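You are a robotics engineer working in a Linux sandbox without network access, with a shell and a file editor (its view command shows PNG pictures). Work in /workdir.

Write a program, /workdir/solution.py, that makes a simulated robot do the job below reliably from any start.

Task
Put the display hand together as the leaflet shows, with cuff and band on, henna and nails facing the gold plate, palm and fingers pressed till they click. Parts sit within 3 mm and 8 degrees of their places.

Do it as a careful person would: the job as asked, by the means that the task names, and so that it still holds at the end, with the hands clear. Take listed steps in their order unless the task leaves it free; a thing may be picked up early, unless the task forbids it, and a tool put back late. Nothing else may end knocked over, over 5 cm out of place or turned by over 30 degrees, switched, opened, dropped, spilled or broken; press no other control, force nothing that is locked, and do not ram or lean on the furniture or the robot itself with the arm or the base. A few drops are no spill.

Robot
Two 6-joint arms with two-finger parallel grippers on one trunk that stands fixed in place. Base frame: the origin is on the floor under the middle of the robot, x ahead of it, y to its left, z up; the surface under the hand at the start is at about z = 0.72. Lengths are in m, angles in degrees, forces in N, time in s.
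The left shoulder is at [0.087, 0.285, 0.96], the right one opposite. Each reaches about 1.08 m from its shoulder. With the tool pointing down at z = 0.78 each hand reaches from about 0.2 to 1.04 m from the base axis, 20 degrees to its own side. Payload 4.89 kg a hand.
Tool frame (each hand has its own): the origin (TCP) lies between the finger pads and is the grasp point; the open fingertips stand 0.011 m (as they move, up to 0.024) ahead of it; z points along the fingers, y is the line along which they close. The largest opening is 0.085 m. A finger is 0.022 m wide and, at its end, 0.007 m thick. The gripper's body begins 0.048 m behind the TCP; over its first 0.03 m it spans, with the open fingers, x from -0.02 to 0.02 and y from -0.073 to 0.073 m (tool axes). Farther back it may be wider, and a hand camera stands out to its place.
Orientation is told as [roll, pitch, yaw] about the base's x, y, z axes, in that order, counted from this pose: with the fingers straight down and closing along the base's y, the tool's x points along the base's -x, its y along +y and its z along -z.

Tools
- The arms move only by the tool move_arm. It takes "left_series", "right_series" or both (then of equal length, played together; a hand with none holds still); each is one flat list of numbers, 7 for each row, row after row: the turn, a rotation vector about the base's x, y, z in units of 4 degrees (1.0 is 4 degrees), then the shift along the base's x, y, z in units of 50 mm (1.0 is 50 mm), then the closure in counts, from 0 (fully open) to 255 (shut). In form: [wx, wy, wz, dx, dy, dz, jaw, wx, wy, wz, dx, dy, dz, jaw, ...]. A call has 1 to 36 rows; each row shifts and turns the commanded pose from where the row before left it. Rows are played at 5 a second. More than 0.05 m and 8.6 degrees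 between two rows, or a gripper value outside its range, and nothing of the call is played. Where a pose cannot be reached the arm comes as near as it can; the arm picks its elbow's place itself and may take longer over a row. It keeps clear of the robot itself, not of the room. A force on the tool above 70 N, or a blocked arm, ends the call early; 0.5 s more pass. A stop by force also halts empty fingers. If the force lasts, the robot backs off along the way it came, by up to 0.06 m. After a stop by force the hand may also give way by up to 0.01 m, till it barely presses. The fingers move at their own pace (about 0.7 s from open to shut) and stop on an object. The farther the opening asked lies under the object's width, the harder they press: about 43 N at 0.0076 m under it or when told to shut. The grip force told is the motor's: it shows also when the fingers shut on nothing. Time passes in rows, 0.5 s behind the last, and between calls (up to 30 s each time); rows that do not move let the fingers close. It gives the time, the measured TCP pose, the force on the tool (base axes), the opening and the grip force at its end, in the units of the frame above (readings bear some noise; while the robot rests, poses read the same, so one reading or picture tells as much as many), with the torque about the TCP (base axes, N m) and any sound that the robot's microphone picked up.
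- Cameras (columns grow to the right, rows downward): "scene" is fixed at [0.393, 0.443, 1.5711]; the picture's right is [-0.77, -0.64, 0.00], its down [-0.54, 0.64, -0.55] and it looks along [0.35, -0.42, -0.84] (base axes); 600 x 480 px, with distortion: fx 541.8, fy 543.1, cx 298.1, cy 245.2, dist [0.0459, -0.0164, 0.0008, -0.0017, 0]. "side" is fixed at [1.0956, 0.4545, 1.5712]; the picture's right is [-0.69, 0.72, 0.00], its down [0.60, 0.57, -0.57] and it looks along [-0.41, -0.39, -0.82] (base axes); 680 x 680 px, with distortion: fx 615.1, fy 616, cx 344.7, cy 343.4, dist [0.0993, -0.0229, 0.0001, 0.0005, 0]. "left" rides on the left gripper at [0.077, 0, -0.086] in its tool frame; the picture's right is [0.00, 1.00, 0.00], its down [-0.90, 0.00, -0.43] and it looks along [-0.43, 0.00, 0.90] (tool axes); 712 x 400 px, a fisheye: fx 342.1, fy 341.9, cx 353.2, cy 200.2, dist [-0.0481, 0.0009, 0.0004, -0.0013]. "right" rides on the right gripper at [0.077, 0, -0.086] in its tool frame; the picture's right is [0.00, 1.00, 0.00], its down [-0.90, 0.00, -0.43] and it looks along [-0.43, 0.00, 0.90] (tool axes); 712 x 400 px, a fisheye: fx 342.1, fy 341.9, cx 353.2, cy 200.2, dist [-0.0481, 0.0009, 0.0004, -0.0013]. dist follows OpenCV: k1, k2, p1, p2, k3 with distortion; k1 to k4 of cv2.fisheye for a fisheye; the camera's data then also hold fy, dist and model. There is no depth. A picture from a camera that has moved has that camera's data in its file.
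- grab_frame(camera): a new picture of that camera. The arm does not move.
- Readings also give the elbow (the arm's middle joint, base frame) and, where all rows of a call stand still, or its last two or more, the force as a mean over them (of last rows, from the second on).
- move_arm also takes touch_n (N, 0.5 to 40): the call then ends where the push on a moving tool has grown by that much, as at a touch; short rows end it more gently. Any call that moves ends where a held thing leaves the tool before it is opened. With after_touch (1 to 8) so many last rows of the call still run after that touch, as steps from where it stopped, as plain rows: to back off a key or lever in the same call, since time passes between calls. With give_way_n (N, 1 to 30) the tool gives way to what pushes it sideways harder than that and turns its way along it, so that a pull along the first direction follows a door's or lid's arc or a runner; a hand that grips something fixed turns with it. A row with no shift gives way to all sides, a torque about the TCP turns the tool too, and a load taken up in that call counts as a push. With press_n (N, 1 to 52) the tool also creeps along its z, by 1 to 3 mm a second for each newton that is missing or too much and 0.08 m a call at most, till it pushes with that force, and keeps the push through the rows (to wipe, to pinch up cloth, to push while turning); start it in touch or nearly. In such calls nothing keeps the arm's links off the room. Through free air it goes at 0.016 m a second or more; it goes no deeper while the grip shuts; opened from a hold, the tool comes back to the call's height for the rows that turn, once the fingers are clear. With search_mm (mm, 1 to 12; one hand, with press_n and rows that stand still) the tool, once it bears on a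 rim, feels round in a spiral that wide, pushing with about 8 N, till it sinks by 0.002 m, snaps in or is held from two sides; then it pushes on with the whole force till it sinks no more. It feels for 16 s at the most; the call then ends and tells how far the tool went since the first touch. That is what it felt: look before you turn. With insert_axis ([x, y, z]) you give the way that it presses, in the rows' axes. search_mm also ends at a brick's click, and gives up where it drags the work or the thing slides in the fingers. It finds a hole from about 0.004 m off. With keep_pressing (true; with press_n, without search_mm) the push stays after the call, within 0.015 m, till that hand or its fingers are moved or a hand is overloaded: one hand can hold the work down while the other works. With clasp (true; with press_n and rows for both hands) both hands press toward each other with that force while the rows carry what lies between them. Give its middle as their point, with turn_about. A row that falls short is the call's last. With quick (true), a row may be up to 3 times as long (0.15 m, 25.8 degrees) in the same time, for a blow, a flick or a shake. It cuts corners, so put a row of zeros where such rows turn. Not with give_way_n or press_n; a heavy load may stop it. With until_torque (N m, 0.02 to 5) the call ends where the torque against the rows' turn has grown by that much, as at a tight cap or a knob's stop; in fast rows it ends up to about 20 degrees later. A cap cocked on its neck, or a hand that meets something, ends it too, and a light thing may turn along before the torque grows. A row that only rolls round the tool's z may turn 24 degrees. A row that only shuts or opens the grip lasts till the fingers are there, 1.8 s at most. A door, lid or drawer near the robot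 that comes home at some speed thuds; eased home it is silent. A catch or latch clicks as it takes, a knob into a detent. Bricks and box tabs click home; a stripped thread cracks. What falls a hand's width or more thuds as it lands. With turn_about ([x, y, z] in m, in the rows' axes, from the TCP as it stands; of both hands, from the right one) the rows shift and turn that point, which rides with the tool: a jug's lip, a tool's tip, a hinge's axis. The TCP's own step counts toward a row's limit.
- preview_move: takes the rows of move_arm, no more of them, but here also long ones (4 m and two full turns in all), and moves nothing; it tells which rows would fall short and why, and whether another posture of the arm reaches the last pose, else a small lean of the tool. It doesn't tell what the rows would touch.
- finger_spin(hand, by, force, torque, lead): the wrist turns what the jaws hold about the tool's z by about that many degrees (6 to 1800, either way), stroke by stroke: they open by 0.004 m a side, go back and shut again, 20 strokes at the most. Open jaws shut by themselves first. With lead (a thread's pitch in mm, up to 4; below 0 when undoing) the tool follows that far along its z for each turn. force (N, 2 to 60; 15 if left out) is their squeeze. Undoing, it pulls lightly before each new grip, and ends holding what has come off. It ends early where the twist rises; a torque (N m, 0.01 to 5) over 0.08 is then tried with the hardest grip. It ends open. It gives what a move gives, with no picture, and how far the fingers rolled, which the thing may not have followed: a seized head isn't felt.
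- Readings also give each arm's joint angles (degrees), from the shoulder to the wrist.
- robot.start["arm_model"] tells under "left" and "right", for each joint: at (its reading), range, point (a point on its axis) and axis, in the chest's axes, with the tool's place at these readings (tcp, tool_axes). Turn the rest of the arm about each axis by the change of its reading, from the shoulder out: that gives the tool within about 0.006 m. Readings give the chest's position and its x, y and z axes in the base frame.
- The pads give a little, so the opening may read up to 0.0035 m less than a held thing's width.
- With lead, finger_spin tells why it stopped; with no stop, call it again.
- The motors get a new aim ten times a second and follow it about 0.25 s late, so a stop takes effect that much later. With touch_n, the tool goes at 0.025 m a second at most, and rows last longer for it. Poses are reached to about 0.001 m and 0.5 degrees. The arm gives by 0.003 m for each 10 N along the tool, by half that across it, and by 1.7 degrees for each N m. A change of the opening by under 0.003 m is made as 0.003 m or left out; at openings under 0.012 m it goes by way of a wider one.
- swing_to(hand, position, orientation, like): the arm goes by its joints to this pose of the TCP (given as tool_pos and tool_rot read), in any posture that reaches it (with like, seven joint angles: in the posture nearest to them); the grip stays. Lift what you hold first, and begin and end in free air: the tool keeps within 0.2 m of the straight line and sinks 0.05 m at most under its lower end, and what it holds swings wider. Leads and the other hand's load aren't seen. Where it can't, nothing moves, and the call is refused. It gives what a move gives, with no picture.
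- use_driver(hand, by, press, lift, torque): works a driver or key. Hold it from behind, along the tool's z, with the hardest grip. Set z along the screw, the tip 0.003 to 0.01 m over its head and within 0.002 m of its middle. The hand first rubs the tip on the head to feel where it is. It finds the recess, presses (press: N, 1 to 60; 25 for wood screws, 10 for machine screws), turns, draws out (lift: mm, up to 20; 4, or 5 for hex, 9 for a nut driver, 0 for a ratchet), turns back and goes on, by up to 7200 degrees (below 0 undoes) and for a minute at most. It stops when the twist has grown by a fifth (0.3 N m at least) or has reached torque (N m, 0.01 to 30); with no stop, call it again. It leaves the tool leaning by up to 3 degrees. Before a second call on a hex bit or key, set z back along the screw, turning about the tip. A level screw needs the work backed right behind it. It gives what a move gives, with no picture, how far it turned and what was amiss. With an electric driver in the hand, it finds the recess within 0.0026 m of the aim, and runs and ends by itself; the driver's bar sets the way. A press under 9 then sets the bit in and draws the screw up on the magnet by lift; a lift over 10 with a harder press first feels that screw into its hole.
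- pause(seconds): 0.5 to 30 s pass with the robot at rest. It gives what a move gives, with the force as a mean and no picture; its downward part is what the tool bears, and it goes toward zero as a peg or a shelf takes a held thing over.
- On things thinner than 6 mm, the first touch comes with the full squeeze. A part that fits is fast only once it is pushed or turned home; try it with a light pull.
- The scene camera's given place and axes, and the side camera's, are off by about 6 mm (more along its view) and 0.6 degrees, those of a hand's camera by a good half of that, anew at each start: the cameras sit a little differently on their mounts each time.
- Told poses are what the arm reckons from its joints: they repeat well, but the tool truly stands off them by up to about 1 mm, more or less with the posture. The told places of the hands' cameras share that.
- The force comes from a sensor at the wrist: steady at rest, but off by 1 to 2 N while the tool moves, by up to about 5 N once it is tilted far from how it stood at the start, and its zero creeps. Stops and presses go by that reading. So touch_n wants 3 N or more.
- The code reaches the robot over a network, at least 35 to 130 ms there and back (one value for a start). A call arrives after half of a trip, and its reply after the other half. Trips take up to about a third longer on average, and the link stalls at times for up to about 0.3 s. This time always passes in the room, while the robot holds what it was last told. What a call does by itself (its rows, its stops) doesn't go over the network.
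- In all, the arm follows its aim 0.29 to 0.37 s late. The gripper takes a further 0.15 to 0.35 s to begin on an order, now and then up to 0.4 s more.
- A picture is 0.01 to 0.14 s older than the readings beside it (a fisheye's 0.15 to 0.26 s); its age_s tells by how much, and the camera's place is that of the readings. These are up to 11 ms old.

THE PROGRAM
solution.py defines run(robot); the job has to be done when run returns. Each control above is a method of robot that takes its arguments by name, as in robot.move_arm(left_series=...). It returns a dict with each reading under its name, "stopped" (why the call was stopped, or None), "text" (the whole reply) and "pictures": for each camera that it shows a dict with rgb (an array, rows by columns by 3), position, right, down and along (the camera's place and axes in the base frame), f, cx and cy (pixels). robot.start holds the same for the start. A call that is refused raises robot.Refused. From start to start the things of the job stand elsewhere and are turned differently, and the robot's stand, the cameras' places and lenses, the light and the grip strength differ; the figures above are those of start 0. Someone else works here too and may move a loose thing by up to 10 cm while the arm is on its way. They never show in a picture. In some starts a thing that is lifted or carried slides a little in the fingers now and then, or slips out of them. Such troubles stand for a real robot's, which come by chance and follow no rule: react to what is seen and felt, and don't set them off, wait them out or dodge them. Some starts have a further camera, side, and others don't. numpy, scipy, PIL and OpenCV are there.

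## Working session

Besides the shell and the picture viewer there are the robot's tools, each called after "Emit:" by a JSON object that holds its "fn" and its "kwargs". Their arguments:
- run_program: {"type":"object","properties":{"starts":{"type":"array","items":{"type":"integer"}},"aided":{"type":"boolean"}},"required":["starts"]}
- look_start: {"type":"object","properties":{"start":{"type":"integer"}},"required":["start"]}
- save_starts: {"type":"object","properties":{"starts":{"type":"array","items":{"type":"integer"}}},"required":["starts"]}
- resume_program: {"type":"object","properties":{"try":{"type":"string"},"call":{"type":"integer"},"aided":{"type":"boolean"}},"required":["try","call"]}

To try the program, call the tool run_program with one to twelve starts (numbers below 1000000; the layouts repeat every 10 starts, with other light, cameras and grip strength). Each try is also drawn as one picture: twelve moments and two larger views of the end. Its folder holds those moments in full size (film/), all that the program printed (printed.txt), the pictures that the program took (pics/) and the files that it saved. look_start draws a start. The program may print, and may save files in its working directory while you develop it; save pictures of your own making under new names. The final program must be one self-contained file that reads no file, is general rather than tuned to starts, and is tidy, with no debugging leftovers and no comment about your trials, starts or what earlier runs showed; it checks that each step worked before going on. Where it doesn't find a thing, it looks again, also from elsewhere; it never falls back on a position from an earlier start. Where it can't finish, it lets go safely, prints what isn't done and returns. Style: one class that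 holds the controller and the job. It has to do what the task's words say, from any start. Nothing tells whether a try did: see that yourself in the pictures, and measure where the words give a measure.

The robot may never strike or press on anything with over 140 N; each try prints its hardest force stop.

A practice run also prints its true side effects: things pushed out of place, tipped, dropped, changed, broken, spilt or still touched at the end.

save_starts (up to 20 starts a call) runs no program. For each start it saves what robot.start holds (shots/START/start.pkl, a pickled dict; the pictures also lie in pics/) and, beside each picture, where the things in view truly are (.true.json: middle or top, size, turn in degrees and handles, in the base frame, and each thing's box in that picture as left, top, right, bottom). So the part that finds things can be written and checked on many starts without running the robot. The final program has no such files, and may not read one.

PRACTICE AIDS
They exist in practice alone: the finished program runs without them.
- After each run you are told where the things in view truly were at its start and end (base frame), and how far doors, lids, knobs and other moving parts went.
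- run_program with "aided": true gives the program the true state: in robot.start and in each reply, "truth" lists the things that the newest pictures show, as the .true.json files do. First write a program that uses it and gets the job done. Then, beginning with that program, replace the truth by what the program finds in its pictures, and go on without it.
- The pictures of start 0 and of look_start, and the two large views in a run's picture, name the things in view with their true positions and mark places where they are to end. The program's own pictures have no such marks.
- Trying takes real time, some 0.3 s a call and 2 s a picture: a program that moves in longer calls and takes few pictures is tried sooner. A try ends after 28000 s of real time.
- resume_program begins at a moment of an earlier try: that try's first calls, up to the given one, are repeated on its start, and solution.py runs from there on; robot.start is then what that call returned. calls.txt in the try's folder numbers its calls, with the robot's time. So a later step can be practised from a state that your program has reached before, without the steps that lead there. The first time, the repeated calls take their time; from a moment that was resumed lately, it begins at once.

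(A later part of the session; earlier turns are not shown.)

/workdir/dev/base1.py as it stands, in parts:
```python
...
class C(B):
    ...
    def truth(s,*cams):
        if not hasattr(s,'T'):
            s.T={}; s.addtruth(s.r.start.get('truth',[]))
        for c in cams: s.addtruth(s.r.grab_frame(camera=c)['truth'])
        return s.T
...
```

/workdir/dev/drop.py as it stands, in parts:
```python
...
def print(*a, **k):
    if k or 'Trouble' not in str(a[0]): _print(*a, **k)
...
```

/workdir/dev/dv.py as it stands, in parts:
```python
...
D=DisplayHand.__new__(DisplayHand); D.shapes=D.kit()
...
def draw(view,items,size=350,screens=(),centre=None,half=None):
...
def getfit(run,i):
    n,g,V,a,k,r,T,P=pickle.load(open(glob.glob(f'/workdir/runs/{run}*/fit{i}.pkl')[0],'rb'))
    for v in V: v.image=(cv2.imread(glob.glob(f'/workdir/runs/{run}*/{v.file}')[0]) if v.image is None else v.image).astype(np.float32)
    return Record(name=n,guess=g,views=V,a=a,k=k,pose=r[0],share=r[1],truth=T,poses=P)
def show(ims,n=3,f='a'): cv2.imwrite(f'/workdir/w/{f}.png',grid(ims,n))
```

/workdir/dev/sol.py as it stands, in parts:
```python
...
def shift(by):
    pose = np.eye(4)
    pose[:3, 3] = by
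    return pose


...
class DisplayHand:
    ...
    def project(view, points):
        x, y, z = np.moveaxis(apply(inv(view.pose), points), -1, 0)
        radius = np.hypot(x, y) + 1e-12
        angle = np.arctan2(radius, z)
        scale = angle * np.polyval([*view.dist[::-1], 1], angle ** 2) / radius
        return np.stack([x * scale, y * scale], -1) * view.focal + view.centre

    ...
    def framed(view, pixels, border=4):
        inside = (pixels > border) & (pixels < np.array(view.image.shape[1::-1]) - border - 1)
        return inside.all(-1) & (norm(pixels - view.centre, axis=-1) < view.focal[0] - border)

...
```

Emit:
{"fn": "run_program", "kwargs": {"starts": [40,41,42,43,44,47,48,50,51,52], "aided": true}}

```text
start 40: the program ran to its end; ended at 624 s after 312 calls; force stops 0; side effects: tee pile was pushed out of place; picture: runs/024_start40/film.png
truly, at the start (base frame, m): wrist stand middle [0.783, 0.119, 0.766], turned -176.0 degrees; jewelled cuff middle [0.918, 0.098, 0.735], turned -157.0 degrees; wedding band middle [1.041, 0.09, 0.741], turned 179.0 degrees; wooden palm middle [0.848, -0.078, 0.739], turned -10.0 degrees; wooden thumb middle [0.557, -0.072, 0.736], turned 34.0 degrees; wooden index finger middle [0.485, 0.195, 0.728], turned 99.0 degrees; wooden middle finger middle [0.612, 0.096, 0.768], turned 99.0 degrees; wooden ring finger middle [0.715, 0.0, 0.735], turned 73.0 degrees; wooden little finger middle [0.687, -0.045, 0.735], turned 22.0 degrees; teal pile middle [0.321, -0.088, 0.77], turned 0.0 degrees; folded baby t-shirt middle [0.323, -0.081, 0.75], turned 1.0 degrees; display hand leaflet middle [0.808, -0.237, 0.853], turned -179.0 degrees; folded baby t-shirt middle [0.321, -0.085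, 0.73], turned -1.0 degrees; blue felt board middle [0.79, 0.024, 0.731], turned 179.0 degrees
truly, at the end (base frame, m): wrist stand middle [0.459, 0.289, 0.759], turned 180.0 degrees; jewelled cuff middle [0.799, 0.096, 0.735], turned -153.0 degrees; wedding band middle [0.517, 0.01, 0.731], turned -28.0 degrees; wooden palm middle [0.74, -0.086, 0.739], turned -8.0 degrees; wooden thumb middle [0.463, -0.09, 0.735], turned 37.0 degrees; wooden index finger middle [0.322, 0.108, 0.728], turned -174.0 degrees; wooden middle finger middle [0.505, 0.079, 0.768], turned 99.0 degrees; wooden ring finger middle [0.612, -0.01, 0.735], turned 76.0 degrees; wooden little finger middle [0.58, -0.061, 0.735], turned -171.0 degrees; blue felt board middle [0.687, 0.013, 0.731], turned -179.0 degrees; display hand leaflet middle [0.808, -0.237, 0.853], turned -179.0 degrees; yellow baby t-shirt middle [1.265, -0.08, 0.756], its own corners (two of the hem, then the upper outer ends) [[1.285, -0.113, 0.731], [1.221, -0.128, 0.726], [1.205, -0.121, 0.725], [1.315, -0.014, 0.725]], the middle of its top edge [1.229, -0.091, 0.758], 21% lying open; pink washing basket middle [1.26, -0.085, 0.75], turned 0.0 degrees

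start 41: the program ran to its end; ended at 2853 s after 1615 calls; force stops 0; side effects: none; picture: runs/024_start41/film.png
truly, at the start (base frame, m): wrist stand middle [0.8, 0.127, 0.766], turned -9.0 degrees; jewelled cuff middle [0.968, 0.113, 0.735], turned 107.0 degrees; wedding band middle [1.04, 0.09, 0.741], turned 180.0 degrees; wooden palm middle [0.813, -0.06, 0.739], turned -164.0 degrees; wooden thumb middle [0.685, -0.075, 0.736], turned -85.0 degrees; wooden index finger middle [0.494, 0.102, 0.735], turned 28.0 degrees; wooden middle finger middle [0.61, 0.09, 0.768], turned 100.0 degrees; wooden ring finger middle [0.463, -0.068, 0.735], turned 20.0 degrees; wooden little finger middle [0.53, -0.054, 0.735], turned 22.0 degrees; display hand leaflet middle [0.79, -0.232, 0.853], turned -180.0 degrees; teal pile middle [0.321, -0.088, 0.77], turned 0.0 degrees; folded baby t-shirt middle [0.323, -0.081, 0.75], turned 1.0 degrees; folded baby t-shirt middle [0.321, -0.085, 0.73], turned -1.0 degrees
truly, at the end (base frame, m): wrist stand middle [0.461, 0.269, 0.759], turned -180.0 degrees; jewelled cuff middle [0.46, 0.27, 0.748], turned -70.0 degrees; wedding band middle [0.452, 0.27, 0.884], turned -67.0 degrees; wooden palm middle [0.474, 0.269, 0.831], turned 180.0 degrees; wooden thumb middle [0.522, 0.27, 0.845], turned -180.0 degrees; wooden index finger middle [0.492, 0.269, 0.901], turned 178.0 degrees; wooden middle finger middle [0.472, 0.269, 0.905], turned -179.0 degrees; wooden ring finger middle [0.451, 0.269, 0.902], turned -179.0 degrees; wooden little finger middle [0.43, 0.269, 0.895], turned 180.0 degrees

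start 42: the program ran to its end; ended at 2885 s after 1611 calls; force stops 0; side effects: none; picture: runs/024_start42/film.png
truly, at the start (base frame, m): wrist stand middle [0.727, 0.155, 0.766], turned 111.0 degrees; jewelled cuff middle [1.003, 0.182, 0.733], turned 25.0 degrees; wedding band middle [1.04, 0.09, 0.741], turned 180.0 degrees; wooden palm middle [0.817, -0.083, 0.739], turned 16.0 degrees; wooden thumb middle [0.568, -0.088, 0.735], turned 131.0 degrees; wooden index finger middle [0.552, 0.157, 0.734], turned 27.0 degrees; wooden middle finger middle [0.61, 0.09, 0.768], turned 100.0 degrees; wooden ring finger middle [0.573, 0.04, 0.735], turned 125.0 degrees; wooden little finger middle [0.489, -0.061, 0.735], turned 92.0 degrees; display hand leaflet middle [0.79, -0.232, 0.853], turned 180.0 degrees; blue felt board middle [0.79, 0.02, 0.731], turned 180.0 degrees
truly, at the end (base frame, m): wrist stand middle [0.461, 0.271, 0.759], turned -180.0 degrees; jewelled cuff middle [0.461, 0.27, 0.748], turned 120.0 degrees; wedding band middle [0.45, 0.271, 0.884], turned -50.0 degrees; wooden palm middle [0.473, 0.271, 0.831], turned -180.0 degrees; wooden thumb middle [0.521, 0.271, 0.845], turned -178.0 degrees; wooden index finger middle [0.492, 0.271, 0.901], turned 177.0 degrees; wooden middle finger middle [0.471, 0.271, 0.905], turned -180.0 degrees; wooden ring finger middle [0.45, 0.271, 0.902], turned 180.0 degrees; wooden little finger middle [0.43, 0.271, 0.895], turned -179.0 degrees

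start 43: the program ran to its end; ended at 3009 s after 1831 calls; force stops 0; side effects: none; picture: runs/024_start43/film.png
truly, at the start (base frame, m): wrist stand middle [0.755, 0.131, 0.766], turned -115.0 degrees; jewelled cuff middle [0.911, 0.118, 0.735], turned -2.0 degrees; wedding band middle [1.04, 0.09, 0.741], turned 180.0 degrees; wooden palm middle [0.972, -0.024, 0.739], turned 116.0 degrees; wooden thumb middle [0.803, -0.035, 0.736], turned 177.0 degrees; wooden index finger middle [0.487, 0.074, 0.735], turned 40.0 degrees; wooden middle finger middle [0.61, 0.09, 0.768], turned 100.0 degrees; wooden ring finger middle [0.632, -0.015, 0.735], turned 0.0 degrees; wooden little finger middle [0.549, -0.115, 0.734], turned 152.0 degrees; teal pile middle [0.321, -0.088, 0.77], turned 0.0 degrees; display hand leaflet middle [0.79, -0.232, 0.853], turned 180.0 degrees; folded baby t-shirt middle [0.323, -0.081, 0.75], turned 1.0 degrees; folded baby t-shirt middle [0.321, -0.085, 0.73], turned -1.0 degrees
truly, at the end (base frame, m): wrist stand middle [0.459, 0.271, 0.759], turned -180.0 degrees; jewelled cuff middle [0.46, 0.271, 0.748], turned -64.0 degrees; wedding band middle [0.505, 0.229, 0.744], turned -42.0 degrees; wooden palm middle [0.472, 0.271, 0.831], turned 180.0 degrees; wooden thumb middle [0.52, 0.271, 0.845], turned -179.0 degrees; wooden index finger middle [0.49, 0.271, 0.901], turned 178.0 degrees; wooden middle finger middle [0.47, 0.271, 0.905], turned 180.0 degrees; wooden ring finger middle [0.449, 0.271, 0.902], turned -179.0 degrees; wooden little finger middle [0.428, 0.271, 0.895], turned -179.0 degrees
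FAILED band

start 44: the program ran to its end; ended at 2917 s after 1641 calls; force stops 0; side effects: none; picture: runs/024_start44/film.png
truly, at the start (base frame, m): wrist stand middle [0.76, 0.106, 0.766], turned -47.0 degrees; jewelled cuff middle [0.917, 0.095, 0.735], turned -110.0 degrees; wedding band middle [1.04, 0.09, 0.741], turned 180.0 degrees; wooden palm middle [0.944, 0.0, 0.739], turned 30.0 degrees; wooden thumb middle [0.728, -0.096, 0.735], turned 90.0 degrees; wooden index finger middle [0.562, 0.171, 0.733], turned 157.0 degrees; wooden middle finger middle [0.61, 0.09, 0.768], turned 100.0 degrees; wooden ring finger middle [0.792, -0.021, 0.735], turned 89.0 degrees; wooden little finger middle [0.457, 0.009, 0.735], turned -5.0 degrees; display hand leaflet middle [0.79, -0.24, 0.853], turned -180.0 degrees; blue felt board middle [0.79, 0.02, 0.731], turned 180.0 degrees; teal pile middle [0.321, -0.088, 0.77], turned 0.0 degrees; folded baby t-shirt middle [0.323, -0.081, 0.75], turned 1.0 degrees
truly, at the end (base frame, m): wrist stand middle [0.459, 0.271, 0.759], turned -180.0 degrees; jewelled cuff middle [0.459, 0.272, 0.748], turned 40.0 degrees; wedding band middle [0.549, 0.17, 0.73], turned 13.0 degrees; wooden palm middle [0.472, 0.271, 0.831], turned -180.0 degrees; wooden thumb middle [0.52, 0.271, 0.845], turned -179.0 degrees; wooden index finger middle [0.49, 0.271, 0.901], turned 178.0 degrees; wooden middle finger middle [0.497, 0.24, 0.781], turned 171.0 degrees; wooden ring finger middle [0.449, 0.271, 0.902], turned -180.0 degrees; wooden little finger middle [0.428, 0.271, 0.895], turned 178.0 degrees
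FAILED middle
FAILED band

start 47: the program ran to its end; ended at 2911 s after 1497 calls; force stops 0; side effects: none; picture: runs/024_start47/film.png
truly, at the start (base frame, m): wrist stand middle [0.911, 0.088, 0.766], turned -82.0 degrees; jewelled cuff middle [0.717, 0.183, 0.732], turned -13.0 degrees; wedding band middle [1.04, 0.09, 0.741], turned 180.0 degrees; wooden palm middle [0.91, -0.052, 0.739], turned -108.0 degrees; wooden thumb middle [0.47, -0.037, 0.735], turned -57.0 degrees; wooden index finger middle [0.536, 0.062, 0.735], turned 45.0 degrees; wooden middle finger middle [0.61, 0.09, 0.768], turned 100.0 degrees; wooden ring finger middle [0.789, -0.005, 0.735], turned 3.0 degrees; wooden little finger middle [0.729, -0.062, 0.735], turned 23.0 degrees; display hand leaflet middle [0.781, -0.242, 0.853], turned 180.0 degrees; teal pile middle [0.321, -0.088, 0.77], turned 0.0 degrees; folded baby t-shirt middle [0.323, -0.081, 0.75], turned 1.0 degrees; folded baby t-shirt middle [0.321, -0.085, 0.73], turned -1.0 degrees
truly, at the end (base frame, m): wrist stand middle [0.46, 0.269, 0.759], turned 180.0 degrees; jewelled cuff middle [0.459, 0.269, 0.748], turned 139.0 degrees; wedding band middle [0.45, 0.27, 0.884], turned -67.0 degrees; wooden palm middle [0.472, 0.269, 0.831], turned 180.0 degrees; wooden thumb middle [0.548, 0.236, 0.729], turned -4.0 degrees; wooden index finger middle [0.491, 0.269, 0.901], turned 177.0 degrees; wooden middle finger middle [0.47, 0.269, 0.905], turned -178.0 degrees; wooden ring finger middle [0.45, 0.269, 0.902], turned 178.0 degrees; wooden little finger middle [0.429, 0.269, 0.895], turned -178.0 degrees
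FAILED thumb

start 48: the program ran to its end; ended at 3013 s after 1656 calls; force stops 0; side effects: none; picture: runs/024_start48/film.png
truly, at the start (base frame, m): wrist stand middle [0.751, 0.154, 0.766], turned -58.0 degrees; jewelled cuff middle [0.926, 0.137, 0.735], turned 143.0 degrees; wedding band middle [1.04, 0.09, 0.741], turned 180.0 degrees; wooden palm middle [0.89, -0.003, 0.739], turned 74.0 degrees; wooden thumb middle [0.737, -0.097, 0.735], turned 79.0 degrees; wooden index finger middle [0.449, 0.154, 0.734], turned 105.0 degrees; wooden middle finger middle [0.61, 0.09, 0.768], turned 100.0 degrees; wooden ring finger middle [0.602, 0.038, 0.735], turned 71.0 degrees; wooden little finger middle [0.487, -0.093, 0.735], turned 118.0 degrees; display hand leaflet middle [0.79, -0.232, 0.853], turned 180.0 degrees; blue felt board middle [0.79, 0.02, 0.731], turned 180.0 degrees; teal pile middle [0.321, -0.088, 0.77], turned 0.0 degrees
truly, at the end (base frame, m): wrist stand middle [0.461, 0.272, 0.759], turned 180.0 degrees; jewelled cuff middle [0.461, 0.273, 0.748], turned 176.0 degrees; wedding band middle [0.451, 0.272, 0.884], turned -30.0 degrees; wooden palm middle [0.473, 0.273, 0.831], turned -180.0 degrees; wooden thumb middle [0.518, 0.278, 0.846], turned -101.0 degrees; wooden index finger middle [0.568, 0.279, 0.728], turned 97.0 degrees; wooden middle finger middle [0.471, 0.273, 0.905], turned -178.0 degrees; wooden ring finger middle [0.45, 0.272, 0.902], turned -179.0 degrees; wooden little finger middle [0.43, 0.272, 0.895], turned 178.0 degrees
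FAILED thumb
FAILED index

start 50: the program ran to its end; ended at 3076 s after 1423 calls; force stops 0; side effects: none; picture: runs/024_start50/film.png
truly, at the start (base frame, m): wrist stand middle [0.783, 0.119, 0.766], turned -176.0 degrees; jewelled cuff middle [0.918, 0.098, 0.735], turned -157.0 degrees; wedding band middle [1.041, 0.09, 0.741], turned 179.0 degrees; wooden palm middle [0.848, -0.078, 0.739], turned -10.0 degrees; wooden thumb middle [0.557, -0.072, 0.736], turned 34.0 degrees; wooden index finger middle [0.485, 0.195, 0.728], turned 99.0 degrees; wooden middle finger middle [0.612, 0.096, 0.768], turned 99.0 degrees; wooden ring finger middle [0.715, 0.0, 0.735], turned 73.0 degrees; wooden little finger middle [0.687, -0.045, 0.735], turned 22.0 degrees; display hand leaflet middle [0.808, -0.237, 0.853], turned -179.0 degrees; teal pile middle [0.321, -0.088, 0.77], turned 0.0 degrees
truly, at the end (base frame, m): wrist stand middle [0.46, 0.29, 0.759], turned -180.0 degrees; jewelled cuff middle [0.459, 0.291, 0.748], turned -18.0 degrees; wedding band middle [0.55, 0.026, 0.731], turned 3.0 degrees; wooden palm middle [0.37, -0.01, 0.732], turned 156.0 degrees; wooden thumb middle [0.535, -0.076, 0.736], turned 38.0 degrees; wooden index finger middle [0.336, 0.114, 0.728], turned 161.0 degrees; wooden middle finger middle [0.577, 0.096, 0.768], turned 103.0 degrees; wooden ring finger middle [0.686, 0.007, 0.735], turned 77.0 degrees; wooden little finger middle [0.663, -0.04, 0.735], turned 26.0 degrees
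FAILED palm

start 51: the program ran to its end; ended at 2675 s after 1516 calls; force stops 0; side effects: none; picture: runs/024_start51/film.png
truly, at the start (base frame, m): wrist stand middle [0.8, 0.127, 0.766], turned -9.0 degrees; jewelled cuff middle [0.968, 0.113, 0.735], turned 107.0 degrees; wedding band middle [1.04, 0.09, 0.741], turned 180.0 degrees; wooden palm middle [0.813, -0.06, 0.739], turned -164.0 degrees; wooden thumb middle [0.685, -0.075, 0.736], turned -85.0 degrees; wooden index finger middle [0.494, 0.102, 0.735], turned 28.0 degrees; wooden middle finger middle [0.61, 0.09, 0.768], turned 100.0 degrees; wooden ring finger middle [0.463, -0.068, 0.735], turned 20.0 degrees; wooden little finger middle [0.53, -0.054, 0.735], turned 22.0 degrees; teal pile middle [0.321, -0.088, 0.77], turned 0.0 degrees; display hand leaflet middle [0.79, -0.232, 0.853], turned 180.0 degrees; folded baby t-shirt middle [0.323, -0.081, 0.75], turned 1.0 degrees; folded baby t-shirt middle [0.321, -0.085, 0.73], turned -1.0 degrees; blue felt board middle [0.79, 0.02, 0.731], turned 180.0 degrees
truly, at the end (base frame, m): wrist stand middle [0.461, 0.269, 0.759], turned 180.0 degrees; jewelled cuff middle [0.462, 0.269, 0.748], turned -59.0 degrees; wedding band middle [0.451, 0.27, 0.884], turned 2.0 degrees; wooden palm middle [0.474, 0.269, 0.831], turned 180.0 degrees; wooden thumb middle [0.522, 0.269, 0.845], turned 179.0 degrees; wooden index finger middle [0.492, 0.269, 0.901], turned 177.0 degrees; wooden middle finger middle [0.472, 0.269, 0.905], turned 179.0 degrees; wooden ring finger middle [0.451, 0.269, 0.902], turned -179.0 degrees; wooden little finger middle [0.43, 0.269, 0.895], turned 179.0 degrees
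FAILED band

start 52: the program ran to its end; ended at 1078 s after 507 calls; force stops 0; side effects: none; picture: runs/024_start52/film.png
truly, at the start (base frame, m): wrist stand middle [0.727, 0.155, 0.766], turned 111.0 degrees; jewelled cuff middle [1.003, 0.182, 0.733], turned 25.0 degrees; wedding band middle [1.04, 0.09, 0.741], turned 180.0 degrees; wooden palm middle [0.817, -0.083, 0.739], turned 16.0 degrees; wooden thumb middle [0.568, -0.088, 0.735], turned 131.0 degrees; wooden index finger middle [0.552, 0.157, 0.734], turned 27.0 degrees; wooden middle finger middle [0.61, 0.09, 0.768], turned 100.0 degrees; wooden ring finger middle [0.573, 0.04, 0.735], turned 125.0 degrees; wooden little finger middle [0.489, -0.061, 0.735], turned 92.0 degrees; teal pile middle [0.321, -0.088, 0.77], turned 0.0 degrees; display hand leaflet middle [0.79, -0.232, 0.853], turned 180.0 degrees; folded baby t-shirt middle [0.323, -0.081, 0.75], turned 1.0 degrees; folded baby t-shirt middle [0.321, -0.085, 0.73], turned -1.0 degrees; blue felt board middle [0.79, 0.02, 0.731], turned 180.0 degrees
truly, at the end (base frame, m): wrist stand middle [0.459, 0.269, 0.759], turned -180.0 degrees; jewelled cuff middle [0.46, 0.27, 0.748], turned 176.0 degrees; wedding band middle [0.66, 0.099, 0.731], turned 3.0 degrees; wooden palm middle [0.243, 0.341, 0.732], turned 46.0 degrees; wooden thumb middle [0.536, -0.085, 0.735], turned 133.0 degrees; wooden index finger middle [0.509, 0.159, 0.734], turned 30.0 degrees; wooden middle finger middle [0.57, 0.094, 0.768], turned 102.0 degrees; wooden ring finger middle [0.535, 0.042, 0.735], turned 127.0 degrees; wooden little finger middle [0.456, -0.062, 0.735], turned 94.0 degrees
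FAILED palm
```

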